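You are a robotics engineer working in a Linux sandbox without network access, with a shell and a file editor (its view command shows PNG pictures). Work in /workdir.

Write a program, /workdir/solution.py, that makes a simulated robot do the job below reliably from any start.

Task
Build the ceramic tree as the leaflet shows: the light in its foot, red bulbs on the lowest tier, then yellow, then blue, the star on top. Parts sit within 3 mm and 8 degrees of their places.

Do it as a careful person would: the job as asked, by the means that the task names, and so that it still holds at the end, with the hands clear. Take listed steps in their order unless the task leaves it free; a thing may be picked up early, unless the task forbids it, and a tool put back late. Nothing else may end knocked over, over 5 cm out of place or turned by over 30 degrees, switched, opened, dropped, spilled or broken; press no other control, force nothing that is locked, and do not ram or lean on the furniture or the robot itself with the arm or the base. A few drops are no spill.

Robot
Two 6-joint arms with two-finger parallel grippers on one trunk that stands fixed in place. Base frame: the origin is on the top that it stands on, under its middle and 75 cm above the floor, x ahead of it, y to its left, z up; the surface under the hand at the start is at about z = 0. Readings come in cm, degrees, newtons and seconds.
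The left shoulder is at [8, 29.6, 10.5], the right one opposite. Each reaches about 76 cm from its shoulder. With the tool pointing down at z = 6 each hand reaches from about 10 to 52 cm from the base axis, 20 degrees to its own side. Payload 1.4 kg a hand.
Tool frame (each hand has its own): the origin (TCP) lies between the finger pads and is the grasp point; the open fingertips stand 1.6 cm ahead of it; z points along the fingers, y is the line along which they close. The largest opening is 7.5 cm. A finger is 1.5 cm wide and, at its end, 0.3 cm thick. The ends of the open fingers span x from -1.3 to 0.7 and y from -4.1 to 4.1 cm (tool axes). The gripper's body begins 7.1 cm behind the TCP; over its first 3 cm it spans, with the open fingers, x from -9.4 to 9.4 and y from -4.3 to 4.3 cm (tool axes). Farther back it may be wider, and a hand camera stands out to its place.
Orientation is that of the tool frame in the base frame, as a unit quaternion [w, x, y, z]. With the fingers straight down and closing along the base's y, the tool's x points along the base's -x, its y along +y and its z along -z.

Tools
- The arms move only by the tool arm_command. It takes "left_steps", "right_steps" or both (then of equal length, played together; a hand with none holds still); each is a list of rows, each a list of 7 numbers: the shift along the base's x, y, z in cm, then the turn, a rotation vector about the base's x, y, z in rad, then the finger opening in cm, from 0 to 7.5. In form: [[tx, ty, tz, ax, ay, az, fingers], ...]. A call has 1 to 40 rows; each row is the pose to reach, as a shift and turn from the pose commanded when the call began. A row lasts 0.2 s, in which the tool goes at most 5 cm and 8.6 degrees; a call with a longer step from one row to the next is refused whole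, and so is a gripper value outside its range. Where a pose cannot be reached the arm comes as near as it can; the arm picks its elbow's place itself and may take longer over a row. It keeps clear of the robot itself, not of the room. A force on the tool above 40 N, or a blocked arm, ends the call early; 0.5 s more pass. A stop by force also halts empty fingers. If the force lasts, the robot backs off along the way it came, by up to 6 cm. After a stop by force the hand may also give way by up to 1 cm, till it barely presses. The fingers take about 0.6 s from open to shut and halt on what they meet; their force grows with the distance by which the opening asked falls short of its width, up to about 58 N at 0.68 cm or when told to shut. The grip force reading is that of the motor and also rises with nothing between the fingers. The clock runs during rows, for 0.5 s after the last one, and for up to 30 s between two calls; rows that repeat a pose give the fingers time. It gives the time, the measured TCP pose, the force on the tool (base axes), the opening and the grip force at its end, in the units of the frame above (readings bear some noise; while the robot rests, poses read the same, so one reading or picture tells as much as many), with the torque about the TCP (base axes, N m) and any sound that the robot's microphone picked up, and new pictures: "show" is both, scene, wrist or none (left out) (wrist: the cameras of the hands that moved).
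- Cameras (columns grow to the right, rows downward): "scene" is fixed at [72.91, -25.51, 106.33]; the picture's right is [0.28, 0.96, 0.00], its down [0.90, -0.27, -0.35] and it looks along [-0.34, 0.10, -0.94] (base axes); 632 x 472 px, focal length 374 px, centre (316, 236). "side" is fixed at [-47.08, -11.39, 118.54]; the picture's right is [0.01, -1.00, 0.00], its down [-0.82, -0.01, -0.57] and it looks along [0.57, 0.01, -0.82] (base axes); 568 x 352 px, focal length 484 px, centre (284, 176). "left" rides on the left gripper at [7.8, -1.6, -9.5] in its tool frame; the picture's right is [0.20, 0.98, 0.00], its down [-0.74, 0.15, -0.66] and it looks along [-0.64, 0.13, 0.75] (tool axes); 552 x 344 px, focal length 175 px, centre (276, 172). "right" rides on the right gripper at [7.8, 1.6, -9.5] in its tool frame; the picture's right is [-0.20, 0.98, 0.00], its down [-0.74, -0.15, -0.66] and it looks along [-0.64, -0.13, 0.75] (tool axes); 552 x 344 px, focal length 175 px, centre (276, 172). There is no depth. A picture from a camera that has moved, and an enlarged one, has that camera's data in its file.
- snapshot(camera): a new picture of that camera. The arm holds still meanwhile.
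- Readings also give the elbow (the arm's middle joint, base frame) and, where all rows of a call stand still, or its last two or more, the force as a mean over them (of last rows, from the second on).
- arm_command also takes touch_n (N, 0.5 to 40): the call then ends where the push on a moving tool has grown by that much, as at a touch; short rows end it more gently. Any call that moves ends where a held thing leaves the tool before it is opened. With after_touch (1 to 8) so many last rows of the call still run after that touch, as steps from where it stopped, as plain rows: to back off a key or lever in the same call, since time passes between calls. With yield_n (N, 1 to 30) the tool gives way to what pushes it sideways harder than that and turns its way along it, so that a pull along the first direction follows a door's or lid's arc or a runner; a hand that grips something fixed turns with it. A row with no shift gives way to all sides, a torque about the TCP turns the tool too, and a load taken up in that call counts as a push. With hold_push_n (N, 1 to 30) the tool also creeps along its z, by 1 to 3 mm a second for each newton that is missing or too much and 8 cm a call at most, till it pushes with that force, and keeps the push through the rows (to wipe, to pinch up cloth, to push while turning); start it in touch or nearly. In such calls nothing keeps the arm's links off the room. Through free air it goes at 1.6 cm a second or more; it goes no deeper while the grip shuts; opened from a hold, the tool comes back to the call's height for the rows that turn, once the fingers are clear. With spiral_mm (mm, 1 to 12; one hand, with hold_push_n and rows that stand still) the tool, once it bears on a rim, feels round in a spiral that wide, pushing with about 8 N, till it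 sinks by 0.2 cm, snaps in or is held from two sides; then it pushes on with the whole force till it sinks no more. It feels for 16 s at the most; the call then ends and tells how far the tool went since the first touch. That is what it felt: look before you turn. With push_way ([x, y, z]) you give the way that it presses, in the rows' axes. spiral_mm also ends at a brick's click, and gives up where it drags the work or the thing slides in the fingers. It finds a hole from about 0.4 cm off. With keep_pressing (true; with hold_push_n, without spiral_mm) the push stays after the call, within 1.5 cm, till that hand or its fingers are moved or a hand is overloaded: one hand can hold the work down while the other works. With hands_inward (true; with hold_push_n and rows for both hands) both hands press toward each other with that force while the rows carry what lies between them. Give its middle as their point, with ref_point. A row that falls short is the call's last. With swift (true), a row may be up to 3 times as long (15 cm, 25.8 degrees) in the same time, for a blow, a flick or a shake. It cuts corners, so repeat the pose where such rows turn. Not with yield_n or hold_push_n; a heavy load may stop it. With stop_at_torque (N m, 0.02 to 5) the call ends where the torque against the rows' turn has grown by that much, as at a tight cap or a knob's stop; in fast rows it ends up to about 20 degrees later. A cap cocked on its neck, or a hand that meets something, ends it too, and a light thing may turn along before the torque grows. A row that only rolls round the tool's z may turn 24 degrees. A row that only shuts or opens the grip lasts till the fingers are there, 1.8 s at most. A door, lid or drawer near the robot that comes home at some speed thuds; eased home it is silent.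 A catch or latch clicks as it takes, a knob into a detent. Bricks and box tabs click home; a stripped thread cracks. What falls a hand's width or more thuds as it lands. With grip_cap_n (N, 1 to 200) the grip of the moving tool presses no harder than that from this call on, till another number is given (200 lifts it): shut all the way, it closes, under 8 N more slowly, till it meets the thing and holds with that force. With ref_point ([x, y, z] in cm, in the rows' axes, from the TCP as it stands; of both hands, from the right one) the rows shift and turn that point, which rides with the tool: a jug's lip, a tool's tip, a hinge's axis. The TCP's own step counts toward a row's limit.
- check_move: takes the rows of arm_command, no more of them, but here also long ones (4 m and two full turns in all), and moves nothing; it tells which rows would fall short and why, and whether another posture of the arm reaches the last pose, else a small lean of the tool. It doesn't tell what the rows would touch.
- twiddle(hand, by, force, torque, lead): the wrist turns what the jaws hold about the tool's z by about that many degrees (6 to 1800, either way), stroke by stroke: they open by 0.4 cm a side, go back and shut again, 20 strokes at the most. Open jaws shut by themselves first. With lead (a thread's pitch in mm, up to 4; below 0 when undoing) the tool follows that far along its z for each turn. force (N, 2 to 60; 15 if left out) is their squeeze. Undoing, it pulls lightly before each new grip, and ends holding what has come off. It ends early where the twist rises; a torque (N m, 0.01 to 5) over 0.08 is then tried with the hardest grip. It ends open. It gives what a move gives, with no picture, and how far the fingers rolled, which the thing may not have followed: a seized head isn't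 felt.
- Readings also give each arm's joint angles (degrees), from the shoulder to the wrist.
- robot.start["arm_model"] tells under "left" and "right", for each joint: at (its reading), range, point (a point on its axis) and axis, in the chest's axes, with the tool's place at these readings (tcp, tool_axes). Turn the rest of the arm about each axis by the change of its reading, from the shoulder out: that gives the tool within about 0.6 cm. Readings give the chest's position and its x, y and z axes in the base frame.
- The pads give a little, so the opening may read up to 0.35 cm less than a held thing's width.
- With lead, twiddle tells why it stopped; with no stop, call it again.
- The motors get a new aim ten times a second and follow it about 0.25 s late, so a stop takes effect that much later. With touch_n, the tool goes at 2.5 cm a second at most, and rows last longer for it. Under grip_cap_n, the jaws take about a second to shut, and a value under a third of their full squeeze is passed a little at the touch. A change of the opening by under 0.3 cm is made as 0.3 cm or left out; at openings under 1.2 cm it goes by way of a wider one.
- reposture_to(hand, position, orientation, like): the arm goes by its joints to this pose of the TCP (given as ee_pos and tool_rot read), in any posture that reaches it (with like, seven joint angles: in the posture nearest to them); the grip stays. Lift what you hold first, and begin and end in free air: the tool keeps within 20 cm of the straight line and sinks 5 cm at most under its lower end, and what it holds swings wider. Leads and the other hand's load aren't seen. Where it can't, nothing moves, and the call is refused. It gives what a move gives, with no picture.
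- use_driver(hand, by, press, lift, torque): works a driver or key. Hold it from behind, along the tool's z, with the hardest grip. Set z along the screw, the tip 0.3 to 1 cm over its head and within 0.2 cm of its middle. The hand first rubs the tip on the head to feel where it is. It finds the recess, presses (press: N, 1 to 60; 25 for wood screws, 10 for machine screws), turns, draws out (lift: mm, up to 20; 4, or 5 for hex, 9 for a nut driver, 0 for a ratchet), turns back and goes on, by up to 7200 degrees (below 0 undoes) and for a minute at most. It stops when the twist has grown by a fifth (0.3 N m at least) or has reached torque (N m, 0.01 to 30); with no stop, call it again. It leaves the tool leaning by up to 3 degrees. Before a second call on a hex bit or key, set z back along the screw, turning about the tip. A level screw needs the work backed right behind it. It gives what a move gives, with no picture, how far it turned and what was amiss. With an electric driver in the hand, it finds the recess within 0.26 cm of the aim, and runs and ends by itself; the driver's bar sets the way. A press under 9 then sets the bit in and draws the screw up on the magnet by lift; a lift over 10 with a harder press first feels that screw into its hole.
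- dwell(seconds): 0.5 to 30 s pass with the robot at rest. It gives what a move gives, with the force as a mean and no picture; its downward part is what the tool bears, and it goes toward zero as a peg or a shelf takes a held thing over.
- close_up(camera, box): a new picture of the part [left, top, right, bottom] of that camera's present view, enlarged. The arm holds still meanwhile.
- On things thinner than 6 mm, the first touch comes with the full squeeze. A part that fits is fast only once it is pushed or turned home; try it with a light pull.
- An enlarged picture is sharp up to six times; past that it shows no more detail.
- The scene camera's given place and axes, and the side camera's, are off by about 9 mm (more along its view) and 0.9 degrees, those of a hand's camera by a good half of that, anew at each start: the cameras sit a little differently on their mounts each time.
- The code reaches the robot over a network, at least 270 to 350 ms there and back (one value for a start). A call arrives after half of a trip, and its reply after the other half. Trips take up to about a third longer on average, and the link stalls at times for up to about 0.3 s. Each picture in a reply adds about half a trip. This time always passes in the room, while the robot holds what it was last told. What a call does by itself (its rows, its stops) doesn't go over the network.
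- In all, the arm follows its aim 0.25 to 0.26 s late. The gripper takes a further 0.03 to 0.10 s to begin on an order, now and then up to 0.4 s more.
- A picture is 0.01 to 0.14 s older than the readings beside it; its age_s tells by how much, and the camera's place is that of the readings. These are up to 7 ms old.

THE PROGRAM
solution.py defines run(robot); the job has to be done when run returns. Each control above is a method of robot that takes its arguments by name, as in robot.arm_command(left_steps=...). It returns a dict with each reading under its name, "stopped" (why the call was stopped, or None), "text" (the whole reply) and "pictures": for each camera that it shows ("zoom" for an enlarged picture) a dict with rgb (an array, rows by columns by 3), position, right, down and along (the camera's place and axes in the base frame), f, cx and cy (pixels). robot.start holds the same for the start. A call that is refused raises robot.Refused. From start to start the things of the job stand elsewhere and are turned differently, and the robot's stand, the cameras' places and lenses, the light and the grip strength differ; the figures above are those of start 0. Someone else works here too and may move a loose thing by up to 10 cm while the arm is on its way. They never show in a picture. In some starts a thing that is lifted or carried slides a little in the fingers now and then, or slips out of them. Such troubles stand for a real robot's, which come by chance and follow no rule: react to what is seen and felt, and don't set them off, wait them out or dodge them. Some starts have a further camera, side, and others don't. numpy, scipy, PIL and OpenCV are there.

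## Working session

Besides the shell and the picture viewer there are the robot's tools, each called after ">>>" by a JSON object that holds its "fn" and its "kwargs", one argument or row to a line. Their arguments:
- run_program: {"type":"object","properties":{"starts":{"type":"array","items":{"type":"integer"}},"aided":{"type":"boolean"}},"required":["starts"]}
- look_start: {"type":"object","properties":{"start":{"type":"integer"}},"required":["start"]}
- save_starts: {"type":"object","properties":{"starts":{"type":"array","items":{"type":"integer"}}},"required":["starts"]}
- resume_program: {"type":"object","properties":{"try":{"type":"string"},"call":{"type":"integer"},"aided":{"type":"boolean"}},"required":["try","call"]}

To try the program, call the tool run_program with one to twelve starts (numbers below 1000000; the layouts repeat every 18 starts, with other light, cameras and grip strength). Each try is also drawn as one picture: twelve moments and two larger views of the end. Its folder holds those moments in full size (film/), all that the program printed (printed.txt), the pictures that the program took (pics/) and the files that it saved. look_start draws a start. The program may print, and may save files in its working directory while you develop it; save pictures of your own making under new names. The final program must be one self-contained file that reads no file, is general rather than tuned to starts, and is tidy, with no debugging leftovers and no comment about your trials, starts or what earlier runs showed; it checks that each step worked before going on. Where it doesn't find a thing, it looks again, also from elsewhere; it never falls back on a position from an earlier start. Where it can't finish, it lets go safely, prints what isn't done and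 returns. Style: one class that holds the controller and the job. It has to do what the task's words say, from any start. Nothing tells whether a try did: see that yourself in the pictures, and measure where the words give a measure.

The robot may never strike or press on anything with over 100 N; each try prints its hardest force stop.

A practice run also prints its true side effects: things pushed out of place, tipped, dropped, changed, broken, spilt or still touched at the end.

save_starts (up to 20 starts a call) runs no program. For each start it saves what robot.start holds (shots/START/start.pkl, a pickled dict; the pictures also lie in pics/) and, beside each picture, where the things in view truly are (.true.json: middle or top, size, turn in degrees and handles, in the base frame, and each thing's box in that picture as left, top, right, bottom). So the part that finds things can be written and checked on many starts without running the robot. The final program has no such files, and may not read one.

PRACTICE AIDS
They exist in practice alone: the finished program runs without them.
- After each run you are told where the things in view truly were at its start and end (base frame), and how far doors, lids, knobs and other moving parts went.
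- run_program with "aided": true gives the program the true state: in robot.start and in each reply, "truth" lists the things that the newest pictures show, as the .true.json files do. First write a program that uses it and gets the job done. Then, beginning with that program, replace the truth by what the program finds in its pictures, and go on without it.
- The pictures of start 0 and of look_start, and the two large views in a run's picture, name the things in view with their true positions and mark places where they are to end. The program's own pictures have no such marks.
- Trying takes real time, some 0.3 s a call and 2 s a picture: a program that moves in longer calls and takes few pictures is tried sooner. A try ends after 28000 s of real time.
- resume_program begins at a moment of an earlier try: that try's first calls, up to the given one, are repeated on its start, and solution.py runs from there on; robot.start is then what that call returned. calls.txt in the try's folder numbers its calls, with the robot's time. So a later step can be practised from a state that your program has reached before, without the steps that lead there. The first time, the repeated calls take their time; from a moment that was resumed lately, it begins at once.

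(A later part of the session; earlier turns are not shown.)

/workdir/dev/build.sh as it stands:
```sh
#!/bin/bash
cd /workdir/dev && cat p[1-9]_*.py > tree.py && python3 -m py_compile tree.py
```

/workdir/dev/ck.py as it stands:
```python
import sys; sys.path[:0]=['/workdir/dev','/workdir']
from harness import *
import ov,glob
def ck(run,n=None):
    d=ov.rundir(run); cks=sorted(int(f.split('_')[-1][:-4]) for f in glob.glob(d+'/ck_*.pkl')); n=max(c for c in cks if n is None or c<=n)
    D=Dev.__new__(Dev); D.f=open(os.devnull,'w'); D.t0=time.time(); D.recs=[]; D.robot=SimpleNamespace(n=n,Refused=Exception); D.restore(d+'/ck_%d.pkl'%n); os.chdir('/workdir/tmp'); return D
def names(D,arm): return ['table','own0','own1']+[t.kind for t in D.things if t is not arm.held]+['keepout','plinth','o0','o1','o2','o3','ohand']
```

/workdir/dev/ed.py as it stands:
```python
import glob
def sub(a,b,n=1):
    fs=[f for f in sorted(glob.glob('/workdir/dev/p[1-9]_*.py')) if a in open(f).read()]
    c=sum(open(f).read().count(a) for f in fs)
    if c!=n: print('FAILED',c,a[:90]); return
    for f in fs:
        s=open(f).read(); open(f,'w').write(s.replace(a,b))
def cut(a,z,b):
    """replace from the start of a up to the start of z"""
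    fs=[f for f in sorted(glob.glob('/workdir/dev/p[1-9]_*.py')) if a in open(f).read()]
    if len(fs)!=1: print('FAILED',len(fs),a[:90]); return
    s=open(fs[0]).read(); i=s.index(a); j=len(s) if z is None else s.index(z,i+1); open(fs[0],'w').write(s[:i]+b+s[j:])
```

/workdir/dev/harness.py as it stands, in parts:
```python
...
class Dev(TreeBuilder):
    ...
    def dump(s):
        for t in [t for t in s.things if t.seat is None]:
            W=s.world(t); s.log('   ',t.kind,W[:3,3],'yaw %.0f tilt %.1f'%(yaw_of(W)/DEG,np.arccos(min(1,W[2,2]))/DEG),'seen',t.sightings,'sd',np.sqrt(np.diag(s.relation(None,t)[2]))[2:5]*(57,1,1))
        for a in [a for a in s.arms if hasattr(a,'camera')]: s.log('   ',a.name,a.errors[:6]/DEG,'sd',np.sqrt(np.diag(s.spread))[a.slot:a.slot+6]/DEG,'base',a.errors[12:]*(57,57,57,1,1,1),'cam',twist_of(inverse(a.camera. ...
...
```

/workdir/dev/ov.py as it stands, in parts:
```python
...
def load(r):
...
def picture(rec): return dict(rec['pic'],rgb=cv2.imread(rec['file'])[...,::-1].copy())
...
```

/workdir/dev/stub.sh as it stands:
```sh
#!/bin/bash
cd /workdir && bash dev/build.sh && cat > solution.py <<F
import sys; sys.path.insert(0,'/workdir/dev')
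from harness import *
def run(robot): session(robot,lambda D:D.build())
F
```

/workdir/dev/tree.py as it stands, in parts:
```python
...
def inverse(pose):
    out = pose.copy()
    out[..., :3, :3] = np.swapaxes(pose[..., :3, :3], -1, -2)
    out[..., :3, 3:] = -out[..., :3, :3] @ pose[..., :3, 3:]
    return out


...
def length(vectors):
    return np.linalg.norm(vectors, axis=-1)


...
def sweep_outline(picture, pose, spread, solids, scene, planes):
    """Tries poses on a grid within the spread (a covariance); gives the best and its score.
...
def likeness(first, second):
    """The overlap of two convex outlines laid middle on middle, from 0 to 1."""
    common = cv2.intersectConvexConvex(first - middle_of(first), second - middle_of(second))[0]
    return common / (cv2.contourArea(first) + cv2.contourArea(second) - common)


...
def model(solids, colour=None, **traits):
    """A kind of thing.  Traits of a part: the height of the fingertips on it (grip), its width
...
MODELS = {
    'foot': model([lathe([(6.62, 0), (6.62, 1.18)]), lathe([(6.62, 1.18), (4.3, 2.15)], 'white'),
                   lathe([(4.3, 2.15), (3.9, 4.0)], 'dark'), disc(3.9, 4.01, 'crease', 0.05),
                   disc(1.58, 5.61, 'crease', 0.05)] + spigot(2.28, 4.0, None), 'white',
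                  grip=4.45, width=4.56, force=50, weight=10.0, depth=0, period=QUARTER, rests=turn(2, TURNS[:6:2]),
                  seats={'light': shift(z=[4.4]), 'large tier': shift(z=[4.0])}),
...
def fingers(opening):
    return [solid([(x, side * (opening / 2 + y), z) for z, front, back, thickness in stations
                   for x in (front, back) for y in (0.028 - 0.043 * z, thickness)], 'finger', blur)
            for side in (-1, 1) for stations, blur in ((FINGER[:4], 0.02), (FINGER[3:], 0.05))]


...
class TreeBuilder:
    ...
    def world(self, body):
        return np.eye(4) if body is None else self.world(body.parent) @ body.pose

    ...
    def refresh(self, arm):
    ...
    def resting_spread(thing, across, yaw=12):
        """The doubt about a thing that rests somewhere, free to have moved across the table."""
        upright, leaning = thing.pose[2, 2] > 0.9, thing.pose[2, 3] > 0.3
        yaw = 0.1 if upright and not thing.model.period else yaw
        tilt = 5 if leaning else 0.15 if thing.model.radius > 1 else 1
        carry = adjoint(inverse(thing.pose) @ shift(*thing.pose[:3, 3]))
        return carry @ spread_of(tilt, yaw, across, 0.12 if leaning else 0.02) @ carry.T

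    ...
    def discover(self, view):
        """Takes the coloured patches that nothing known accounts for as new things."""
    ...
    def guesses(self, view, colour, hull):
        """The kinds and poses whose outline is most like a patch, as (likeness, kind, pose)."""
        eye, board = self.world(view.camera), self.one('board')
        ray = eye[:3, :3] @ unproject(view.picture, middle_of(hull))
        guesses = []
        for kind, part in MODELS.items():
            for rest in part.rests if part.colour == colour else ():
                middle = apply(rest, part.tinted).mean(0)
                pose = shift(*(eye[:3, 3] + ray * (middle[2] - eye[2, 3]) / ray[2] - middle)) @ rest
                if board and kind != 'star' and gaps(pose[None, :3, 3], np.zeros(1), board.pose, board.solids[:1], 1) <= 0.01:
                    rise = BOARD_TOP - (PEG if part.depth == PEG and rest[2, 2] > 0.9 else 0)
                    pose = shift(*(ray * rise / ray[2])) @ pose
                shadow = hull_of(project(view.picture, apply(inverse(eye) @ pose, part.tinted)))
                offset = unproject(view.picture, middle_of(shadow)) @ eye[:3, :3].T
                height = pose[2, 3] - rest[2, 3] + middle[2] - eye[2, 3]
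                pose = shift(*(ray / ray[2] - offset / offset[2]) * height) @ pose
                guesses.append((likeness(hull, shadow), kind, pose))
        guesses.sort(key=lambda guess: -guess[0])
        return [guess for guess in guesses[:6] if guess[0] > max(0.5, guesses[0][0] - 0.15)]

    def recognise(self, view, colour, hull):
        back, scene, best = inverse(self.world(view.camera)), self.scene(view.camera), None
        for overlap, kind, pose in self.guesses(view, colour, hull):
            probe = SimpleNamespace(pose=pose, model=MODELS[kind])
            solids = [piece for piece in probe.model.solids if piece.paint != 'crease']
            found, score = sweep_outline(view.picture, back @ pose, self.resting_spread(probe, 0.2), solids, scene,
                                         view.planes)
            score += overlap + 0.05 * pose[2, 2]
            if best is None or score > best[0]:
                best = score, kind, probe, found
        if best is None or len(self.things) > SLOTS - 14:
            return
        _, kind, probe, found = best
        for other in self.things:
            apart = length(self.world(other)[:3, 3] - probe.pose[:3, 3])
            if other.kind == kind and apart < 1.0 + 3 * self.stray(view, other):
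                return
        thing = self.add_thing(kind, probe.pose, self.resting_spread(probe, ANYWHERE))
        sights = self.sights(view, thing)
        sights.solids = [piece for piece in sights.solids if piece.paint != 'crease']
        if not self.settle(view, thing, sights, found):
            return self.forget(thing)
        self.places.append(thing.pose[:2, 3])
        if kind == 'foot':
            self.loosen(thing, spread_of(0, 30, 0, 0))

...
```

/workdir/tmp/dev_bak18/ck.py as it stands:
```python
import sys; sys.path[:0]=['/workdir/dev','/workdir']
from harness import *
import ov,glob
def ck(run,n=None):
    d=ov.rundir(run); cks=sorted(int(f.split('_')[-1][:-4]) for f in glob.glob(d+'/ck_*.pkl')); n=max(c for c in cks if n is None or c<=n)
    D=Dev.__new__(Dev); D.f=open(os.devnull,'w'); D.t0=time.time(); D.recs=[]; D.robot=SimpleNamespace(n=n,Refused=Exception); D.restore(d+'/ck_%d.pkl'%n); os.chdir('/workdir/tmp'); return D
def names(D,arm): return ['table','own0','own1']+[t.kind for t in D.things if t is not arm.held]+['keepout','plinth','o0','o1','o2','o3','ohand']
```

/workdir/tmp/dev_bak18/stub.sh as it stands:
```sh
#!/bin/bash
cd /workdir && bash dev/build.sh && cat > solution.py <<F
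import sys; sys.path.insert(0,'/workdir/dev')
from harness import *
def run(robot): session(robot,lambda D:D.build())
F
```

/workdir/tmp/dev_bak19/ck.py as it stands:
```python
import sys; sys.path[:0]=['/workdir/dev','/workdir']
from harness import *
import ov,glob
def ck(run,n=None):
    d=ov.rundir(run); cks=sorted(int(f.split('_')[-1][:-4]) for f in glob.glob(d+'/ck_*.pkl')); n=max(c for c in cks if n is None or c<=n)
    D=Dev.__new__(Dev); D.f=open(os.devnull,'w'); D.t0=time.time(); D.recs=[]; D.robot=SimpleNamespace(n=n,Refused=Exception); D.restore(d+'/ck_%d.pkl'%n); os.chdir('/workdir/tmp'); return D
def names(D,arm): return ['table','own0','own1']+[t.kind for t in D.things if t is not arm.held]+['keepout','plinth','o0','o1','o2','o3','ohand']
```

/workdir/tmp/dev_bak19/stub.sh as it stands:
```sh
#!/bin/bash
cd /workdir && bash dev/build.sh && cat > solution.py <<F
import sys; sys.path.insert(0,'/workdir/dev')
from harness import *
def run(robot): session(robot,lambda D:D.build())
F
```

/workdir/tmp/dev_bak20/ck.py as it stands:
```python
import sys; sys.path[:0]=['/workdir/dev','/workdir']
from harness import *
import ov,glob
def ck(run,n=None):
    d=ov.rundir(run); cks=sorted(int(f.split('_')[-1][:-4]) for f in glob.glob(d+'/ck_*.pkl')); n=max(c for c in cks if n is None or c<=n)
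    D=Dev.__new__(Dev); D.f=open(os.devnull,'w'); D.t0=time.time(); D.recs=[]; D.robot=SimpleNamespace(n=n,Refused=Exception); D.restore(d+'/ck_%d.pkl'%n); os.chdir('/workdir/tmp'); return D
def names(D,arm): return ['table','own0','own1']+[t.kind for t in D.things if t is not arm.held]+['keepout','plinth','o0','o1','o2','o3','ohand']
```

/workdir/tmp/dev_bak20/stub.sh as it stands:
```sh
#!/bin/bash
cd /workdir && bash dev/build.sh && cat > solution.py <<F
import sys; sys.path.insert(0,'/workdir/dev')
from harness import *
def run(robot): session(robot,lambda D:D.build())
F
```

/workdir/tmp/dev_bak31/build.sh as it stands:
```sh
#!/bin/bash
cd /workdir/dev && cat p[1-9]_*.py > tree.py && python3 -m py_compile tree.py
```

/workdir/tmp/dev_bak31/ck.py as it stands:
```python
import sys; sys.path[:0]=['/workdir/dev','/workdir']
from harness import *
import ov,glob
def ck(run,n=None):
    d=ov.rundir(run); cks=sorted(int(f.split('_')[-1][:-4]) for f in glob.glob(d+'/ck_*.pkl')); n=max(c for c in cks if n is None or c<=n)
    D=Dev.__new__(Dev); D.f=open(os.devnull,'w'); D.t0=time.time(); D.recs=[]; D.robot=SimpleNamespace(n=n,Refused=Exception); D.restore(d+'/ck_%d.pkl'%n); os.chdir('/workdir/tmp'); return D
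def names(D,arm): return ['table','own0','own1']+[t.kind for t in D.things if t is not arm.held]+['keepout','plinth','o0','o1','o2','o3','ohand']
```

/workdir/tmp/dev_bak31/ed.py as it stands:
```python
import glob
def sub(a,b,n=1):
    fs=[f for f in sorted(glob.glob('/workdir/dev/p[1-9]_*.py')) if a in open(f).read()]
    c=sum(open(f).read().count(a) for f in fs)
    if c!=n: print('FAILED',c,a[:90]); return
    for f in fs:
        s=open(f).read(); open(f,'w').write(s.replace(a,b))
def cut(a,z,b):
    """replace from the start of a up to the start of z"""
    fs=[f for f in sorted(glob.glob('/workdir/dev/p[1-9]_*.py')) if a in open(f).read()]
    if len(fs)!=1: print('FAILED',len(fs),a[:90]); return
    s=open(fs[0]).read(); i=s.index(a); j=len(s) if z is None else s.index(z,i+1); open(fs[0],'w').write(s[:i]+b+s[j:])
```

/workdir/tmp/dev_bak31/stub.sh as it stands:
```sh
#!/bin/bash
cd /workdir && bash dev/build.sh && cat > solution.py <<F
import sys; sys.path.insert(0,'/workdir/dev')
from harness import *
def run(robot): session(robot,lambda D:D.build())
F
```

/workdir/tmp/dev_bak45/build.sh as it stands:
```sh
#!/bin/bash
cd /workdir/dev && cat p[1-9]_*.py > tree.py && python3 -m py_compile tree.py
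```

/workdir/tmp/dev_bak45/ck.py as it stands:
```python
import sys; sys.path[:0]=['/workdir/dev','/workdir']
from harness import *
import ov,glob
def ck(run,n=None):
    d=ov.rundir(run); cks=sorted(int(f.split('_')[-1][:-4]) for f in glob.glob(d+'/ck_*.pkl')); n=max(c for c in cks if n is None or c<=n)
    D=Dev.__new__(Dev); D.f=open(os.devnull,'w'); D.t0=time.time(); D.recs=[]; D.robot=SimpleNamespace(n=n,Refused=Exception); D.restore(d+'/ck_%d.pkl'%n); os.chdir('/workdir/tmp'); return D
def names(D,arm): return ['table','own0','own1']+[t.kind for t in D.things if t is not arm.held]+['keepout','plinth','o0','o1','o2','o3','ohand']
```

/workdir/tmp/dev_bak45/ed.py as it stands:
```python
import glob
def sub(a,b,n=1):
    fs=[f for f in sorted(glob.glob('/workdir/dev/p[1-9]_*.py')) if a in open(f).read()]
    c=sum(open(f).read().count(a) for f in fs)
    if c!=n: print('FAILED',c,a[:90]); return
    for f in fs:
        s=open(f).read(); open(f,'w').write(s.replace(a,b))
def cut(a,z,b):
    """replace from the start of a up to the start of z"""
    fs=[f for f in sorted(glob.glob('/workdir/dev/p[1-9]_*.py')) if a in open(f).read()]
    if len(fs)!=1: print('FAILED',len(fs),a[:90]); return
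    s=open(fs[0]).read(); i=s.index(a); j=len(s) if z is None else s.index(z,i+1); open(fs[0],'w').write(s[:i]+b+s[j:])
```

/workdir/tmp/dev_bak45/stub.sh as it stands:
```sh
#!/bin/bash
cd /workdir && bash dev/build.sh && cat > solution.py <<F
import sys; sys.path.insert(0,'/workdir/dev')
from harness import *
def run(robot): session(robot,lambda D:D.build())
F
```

```bash
cd /workdir; export OMP_NUM_THREADS=1; cat > tmp/t3.py <<'E'
import sys; sys.path[:0]=['/workdir/dev']
from ck import *
import pickle,glob
rows=[]
for d in sorted(glob.glob('/workdir/runs/0[34][35]_start*')):
    run='%d:%s'%(int(d.split('/')[-1][:3]),d.split('start')[1])
    if run.startswith(('35','43')): continue
    R=ov.load(run); first=min(int(f.split('_')[-1][:-4]) for f in glob.glob(d+'/ck_*.pkl')); D=ck(run,first); L=int(run.split(':')[1])%18
    D.things=[t for t in D.things if not t.kind.endswith('bulb')]
    for n in [n for n in R if n<first]:
        rec=R[n]; cam=[c for c in D.cameras if c.name==rec['cam']][0]
        if cam.parent and rec['pic']['f']>200: continue
        for a,(rd,er,w) in zip(D.arms,rec['arms']): a.reading=rd; D.refresh(a); a.solids=fingers(w)+GRIPPER
        view=SimpleNamespace(camera=cam,picture=ov.picture(rec),planes={})
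        def rec_(view,colour,hull):
            if colour not in('red','blue','yellow'): return
            back,scene=inverse(D.world(view.camera)),D.scene(view.camera); out=[]
            for overlap,kind,pose in D.guesses(view,colour,hull):
                if kind=='star': continue
                probe=SimpleNamespace(pose=pose,model=MODELS[kind])
                found,score=sweep_outline(view.picture,back@pose,D.resting_spread(probe,0.2),probe.model.solids,scene,view.planes)
                ray=pose[:2,3]-D.world(view.camera)[:2,3]; out.append((score+overlap,pose[2,2]>.9,pose[:2,2]@ray/length(ray),pose[:2,3]))
            if out:
                b=max(out,key=lambda o:o[0]); up=[o[0] for o in out if o[1]]
                rows.append((run,L,n,cam.name,colour,b[1],b[0],b[0]-up[0] if up else 9,b[2],b[3]))
        D.recognise=rec_; D.find_board=lambda *a:None; D.discover(view)
pickle.dump(rows,open('/workdir/tmp/rows.pkl','wb'))
E
time python3 tmp/t3.py; cat > tmp/t4.py <<'E'
import pickle,numpy as np
rows=pickle.load(open('/workdir/tmp/rows.pkl','rb'))
true={9:('blue',(13,-2)),10:('yellow',(46.6,27)),13:('blue',(35.3,28)),6:('blue',(37,8))}
print(len(rows),sum(r[5] for r in rows))
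T=[];F=[]
for r in rows:
    t=r[1] in true and true[r[1]][0]==r[4] and np.hypot(*(r[9]-true[r[1]][1]))<5
    if r[6]<1.0: continue
    if t: T.append(r)
    elif not r[5] and r[7]>0.05: F.append(r)
f=lambda r:'%s %s %.2f/%.2f/%.1f'%(r[0],r[3][:2],r[6],r[7],r[8])
print('true lying',len(T),'; '.join(f(r) for r in T)); print('false lying',len(F))
F=np.array([(r[6],r[7],r[8],r[3] in('scene','side')) for r in F])
for fixed in (1,0):
  G=F[F[:,3]==fixed]; print(fixed,len(G),'margin',np.histogram(G[:,1],[0,.1,.15,.2,.3,.5,8,10])[0],'align',np.histogram(G[:,2],[-1.1,-.8,0,.5,.8,.9,1.1])[0],'score',np.histogram(G[:,0],[1,1.2,1.4,1.6,2])[0])
E
python3 tmp/t4.py
```

```text
2035 1474
true lying 51 33:81 sc 1.54/0.15/-1.0; 33:81 sc 1.59/0.18/-1.0; 33:81 sc 1.57/0.19/-1.0; 33:81 sc 1.59/0.17/-1.0; 33:81 si 1.48/9.00/-0.9; 33:81 si 1.51/9.00/-0.9; 33:81 si 1.51/9.00/-0.9; 33:81 le 1.43/9.00/-0.9; 33:81 le 1.41/9.00/0.9; 33:82 sc 1.41/9.00/-0.2; 33:82 sc 1.45/9.00/-0.2; 33:82 sc 1.46/9.00/-0.2; 33:82 ri 1.36/9.00/-0.1; 33:82 sc 1.45/9.00/-0.2; 33:82 sc 1.42/9.00/-0.2; 33:82 sc 1.41/9.00/-0.2; 33:82 si 1.51/0.18/-1.0; 33:82 si 1.44/0.15/1.0; 33:82 le 1.26/9.00/-0.9; 33:82 le 1.42/9.00/0.3; 33:82 le 1.12/9.00/0.5; 33:82 le 1.20/9.00/-0.5; 33:85 sc 1.25/9.00/-0.9; 33:85 sc 1.28/9.00/-0.9; 33:85 sc 1.30/9.00/-0.9; 33:85 si 1.50/9.00/-1.0; 33:85 si 1.54/9.00/-1.0; 33:85 si 1.50/9.00/-1.0; 33:85 si 1.51/9.00/-1.0; 33:96 sc 1.49/9.00/0.6; 33:96 sc 1.45/9.00/0.6; 33:96 sc 1.48/9.00/0.6; 33:96 si 1.57/9.00/0.8; 33:96 si 1.56/9.00/0.8; 33:96 si 1.60/9.00/0.8; 45:100 sc 1.36/9.00/0.2; 45:100 sc 1.24/9.00/-0.2; 45:100 sc 1.26/9.00/0.2; 45:100 sc 1.34/9.00/0.2; 45:103 sc 1.48/9.00/-0.9; 45:103 sc 1.50/9.00/-0.9; 45:103 sc 1.49/9.00/-0.9; 45:103 sc 1.47/9.00/-0.9; 45:103 si 1.45/9.00/-0.9; 45:103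 si 1.49/9.00/-0.9; 45:99 sc 1.61/9.00/-1.0; 45:99 sc 1.61/9.00/-1.0; 45:99 sc 1.58/9.00/-1.0; 45:99 sc 1.59/9.00/-1.0; 45:99 le 1.41/9.00/0.9; 45:99 le 1.42/9.00/0.9
false lying 344
1 74 margin [51 17  0  2  1  0  3] align [64  0  0  0  0 10] score [ 0 26 48  0]
0 270 margin [ 56  37  27   3   0   2 145] align [195   0   0   0   0  75] score [ 26 170  74   0]
real	0m54.428s
user	0m50.678s
sys	0m1.665s
```

```bash
cd /workdir/dev; export OMP_NUM_THREADS=1; python3 - <<'E'
from ed import *
sub("""guesses.append((likeness(hull, shadow), kind, pose))""","""guesses.append((likeness(hull, shadow) - 0.14 * (rest[2, 2] < 0.5), kind, pose))""")
sub("""            score += overlap + 0.05 * pose[2, 2]
            if best is None or score > best[0]:
                best = score, kind, probe, found""","""            if best is None or score + overlap > best[0]:
                best = score + overlap, kind, probe, found""")
sub('''"""The kinds and poses whose outline is most like a patch, as (likeness, kind, pose)."""''','''"""The kinds and poses whose outline is most like a patch, as (likeness, kind, pose); lying is rarer."""''')
E
cd ..; bash dev/build.sh; python3 tmp/t3.py; sed -i 's/r\[6\]<1.0/r[6]<0.86/; s/r\[7\]>0.05/r[7]>0/; s/\[1,1.2,1.4,1.6,2\]/[.8,1,1.2,1.4,1.6,2]/' tmp/t4.py; python3 tmp/t4.py | cut -c1-1400
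```

```text
2013 1788
true lying 51 33:81 sc 1.40/0.01/-1.0; 33:81 sc 1.45/0.04/-1.0; 33:81 sc 1.43/0.05/-1.0; 33:81 sc 1.45/0.03/-1.0; 33:81 si 1.34/9.00/-0.9; 33:81 si 1.37/9.00/-0.9; 33:81 si 1.37/9.00/-0.9; 33:81 le 1.29/0.46/-0.9; 33:81 le 1.27/9.00/0.9; 33:82 sc 1.27/9.00/-0.2; 33:82 sc 1.31/9.00/-0.2; 33:82 sc 1.32/9.00/-0.2; 33:82 ri 1.22/9.00/-0.1; 33:82 sc 1.31/9.00/-0.2; 33:82 sc 1.28/9.00/-0.2; 33:82 sc 1.27/9.00/-0.2; 33:82 si 1.37/0.04/-1.0; 33:82 si 1.30/0.01/1.0; 33:82 le 1.12/0.35/-0.9; 33:82 le 1.28/9.00/0.3; 33:82 le 0.98/9.00/0.5; 33:82 le 1.06/9.00/-0.5; 33:85 sc 1.11/9.00/-0.9; 33:85 sc 1.14/9.00/-0.9; 33:85 sc 1.16/0.65/-0.9; 33:85 si 1.36/0.36/-1.0; 33:85 si 1.40/0.38/-1.0; 33:85 si 1.36/0.33/-1.0; 33:85 si 1.37/0.38/-1.0; 33:96 sc 1.35/9.00/0.6; 33:96 sc 1.31/9.00/0.6; 33:96 sc 1.34/9.00/0.6; 33:96 si 1.43/9.00/0.8; 33:96 si 1.42/9.00/0.8; 33:96 si 1.46/9.00/0.8; 45:100 sc 1.22/9.00/0.2; 45:100 sc 1.10/9.00/-0.2; 45:100 sc 1.12/9.00/0.2; 45:100 sc 1.20/9.00/0.2; 45:103 sc 1.34/0.50/-0.9; 45:103 sc 1.36/0.52/-0.9; 45:103 sc 1.35/0.49/-0.9; 45:103 sc 1.33/0.48/-0.9; 45:103 si 1.31/0.33/-0.9; 45:103 si 1.35/0.38/-0.9; 45:99 sc 1.47/0.26/-1.0; 45:99 sc 1.47/0.26/-1.0; 45:99 sc 1.44/0.26/-1.0; 45:99 sc 1.45/0.26/-1.0; 45:99 le 1.27/0.43/0.9; 45:99 le 1.28/0.45/0.9
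false lying 169
1 7 margin [3 1 1 0 0 2 0] align [1 0 0 0 0 6] score [0 4 3 0 0]
0 162 margin [77 26  8  8  1  1 41] align [123   0   0   0   0  39] score [ 0 79 83  0  0]
```

```bash
cd /workdir/dev; export OMP_NUM_THREADS=1; python3 - <<'E'
from ed import *
sub("""likeness(hull, shadow) - 0.14 * (rest[2, 2] < 0.5), kind""","""likeness(hull, shadow) - 1.25 / scale * (rest[2, 2] < 0.5), kind""")
sub("""        guesses = []
        for kind, part in MODELS.items():""","""        scale, guesses = view.picture['f'] * -ray[2] / eye[2, 3], []
        for kind, part in MODELS.items():""")
sub('''"""The kinds and poses whose outline is most like a patch, as (likeness, kind, pose); lying is rarer."""''','''"""The kinds and poses whose outline is most like a patch, as (likeness, kind, pose).

        The coarser the picture, the more it counts that most bulbs stand.
        """''')
E
cd ..; bash dev/build.sh; python3 tmp/t3.py; python3 tmp/t4.py | cut -c1-1100
```

```text
1969 1897
true lying 49 33:81 sc 1.42/0.03/-1.0; 33:81 sc 1.47/0.06/-1.0; 33:81 sc 1.45/0.07/-1.0; 33:81 sc 1.47/0.05/-1.0; 33:81 si 1.35/9.00/-0.9; 33:81 si 1.38/9.00/-0.9; 33:81 si 1.38/9.00/-0.9; 33:81 le 1.24/0.41/-0.9; 33:81 le 1.21/0.38/0.9; 33:82 sc 1.25/9.00/-0.2; 33:82 sc 1.28/9.00/-0.2; 33:82 sc 1.30/9.00/-0.2; 33:82 ri 1.18/9.00/-0.1; 33:82 sc 1.29/9.00/-0.2; 33:82 sc 1.26/9.00/-0.2; 33:82 sc 1.25/9.00/-0.2; 33:82 si 1.37/0.05/-1.0; 33:82 si 1.31/0.01/1.0; 33:82 le 1.05/0.27/-0.9; 33:82 le 1.24/9.00/0.3; 33:82 le 0.99/9.00/-0.5; 33:85 sc 1.12/9.00/-0.9; 33:85 sc 1.14/0.63/-0.9; 33:85 si 1.34/0.35/-1.0; 33:85 si 1.38/0.37/-1.0; 33:85 si 1.35/0.31/-1.0; 33:85 si 1.36/0.36/-1.0; 33:96 sc 1.34/9.00/0.6; 33:96 sc 1.31/9.00/0.6; 33:96 sc 1.33/9.00/0.6; 33:96 si 1.43/9.00/0.8; 33:96 si 1.42/9.00/0.8; 33:96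 si 1.46/9.00/0.8; 45:100 sc 1.20/9.00/0.2; 45:100 sc 1.08/9.00/-0.2; 45:100 sc 1.10/9.00/0.2; 45:100 sc 1.18/9.00/0.2; 45:103 sc 1.32/0.48/-0.9; 45:103 sc 1.34/0.50/-0.9; 45:103 sc 1.33/0.47/-0.9; 45:103 sc 1.31/0.46/-0.9; 45:103 si 1.29/0.31/-0.9; 45:103 si 1.34/0.36/-0.9; 45:99 sc 1.49
false lying 20
1 5 margin [2 0 1 0 0 2 0] align [0 0 0 0 0 5] score [0 5 0 0 0]
0 15 margin [14  0  0  0  1  0  0] align [14  0  0  0  0  1] score [ 0 13  2  0  0]
```

```bash
cd /workdir; ls tmp/*leaf* 2>/dev/null; bash dev/stub.sh
```

```text
(no output)
```

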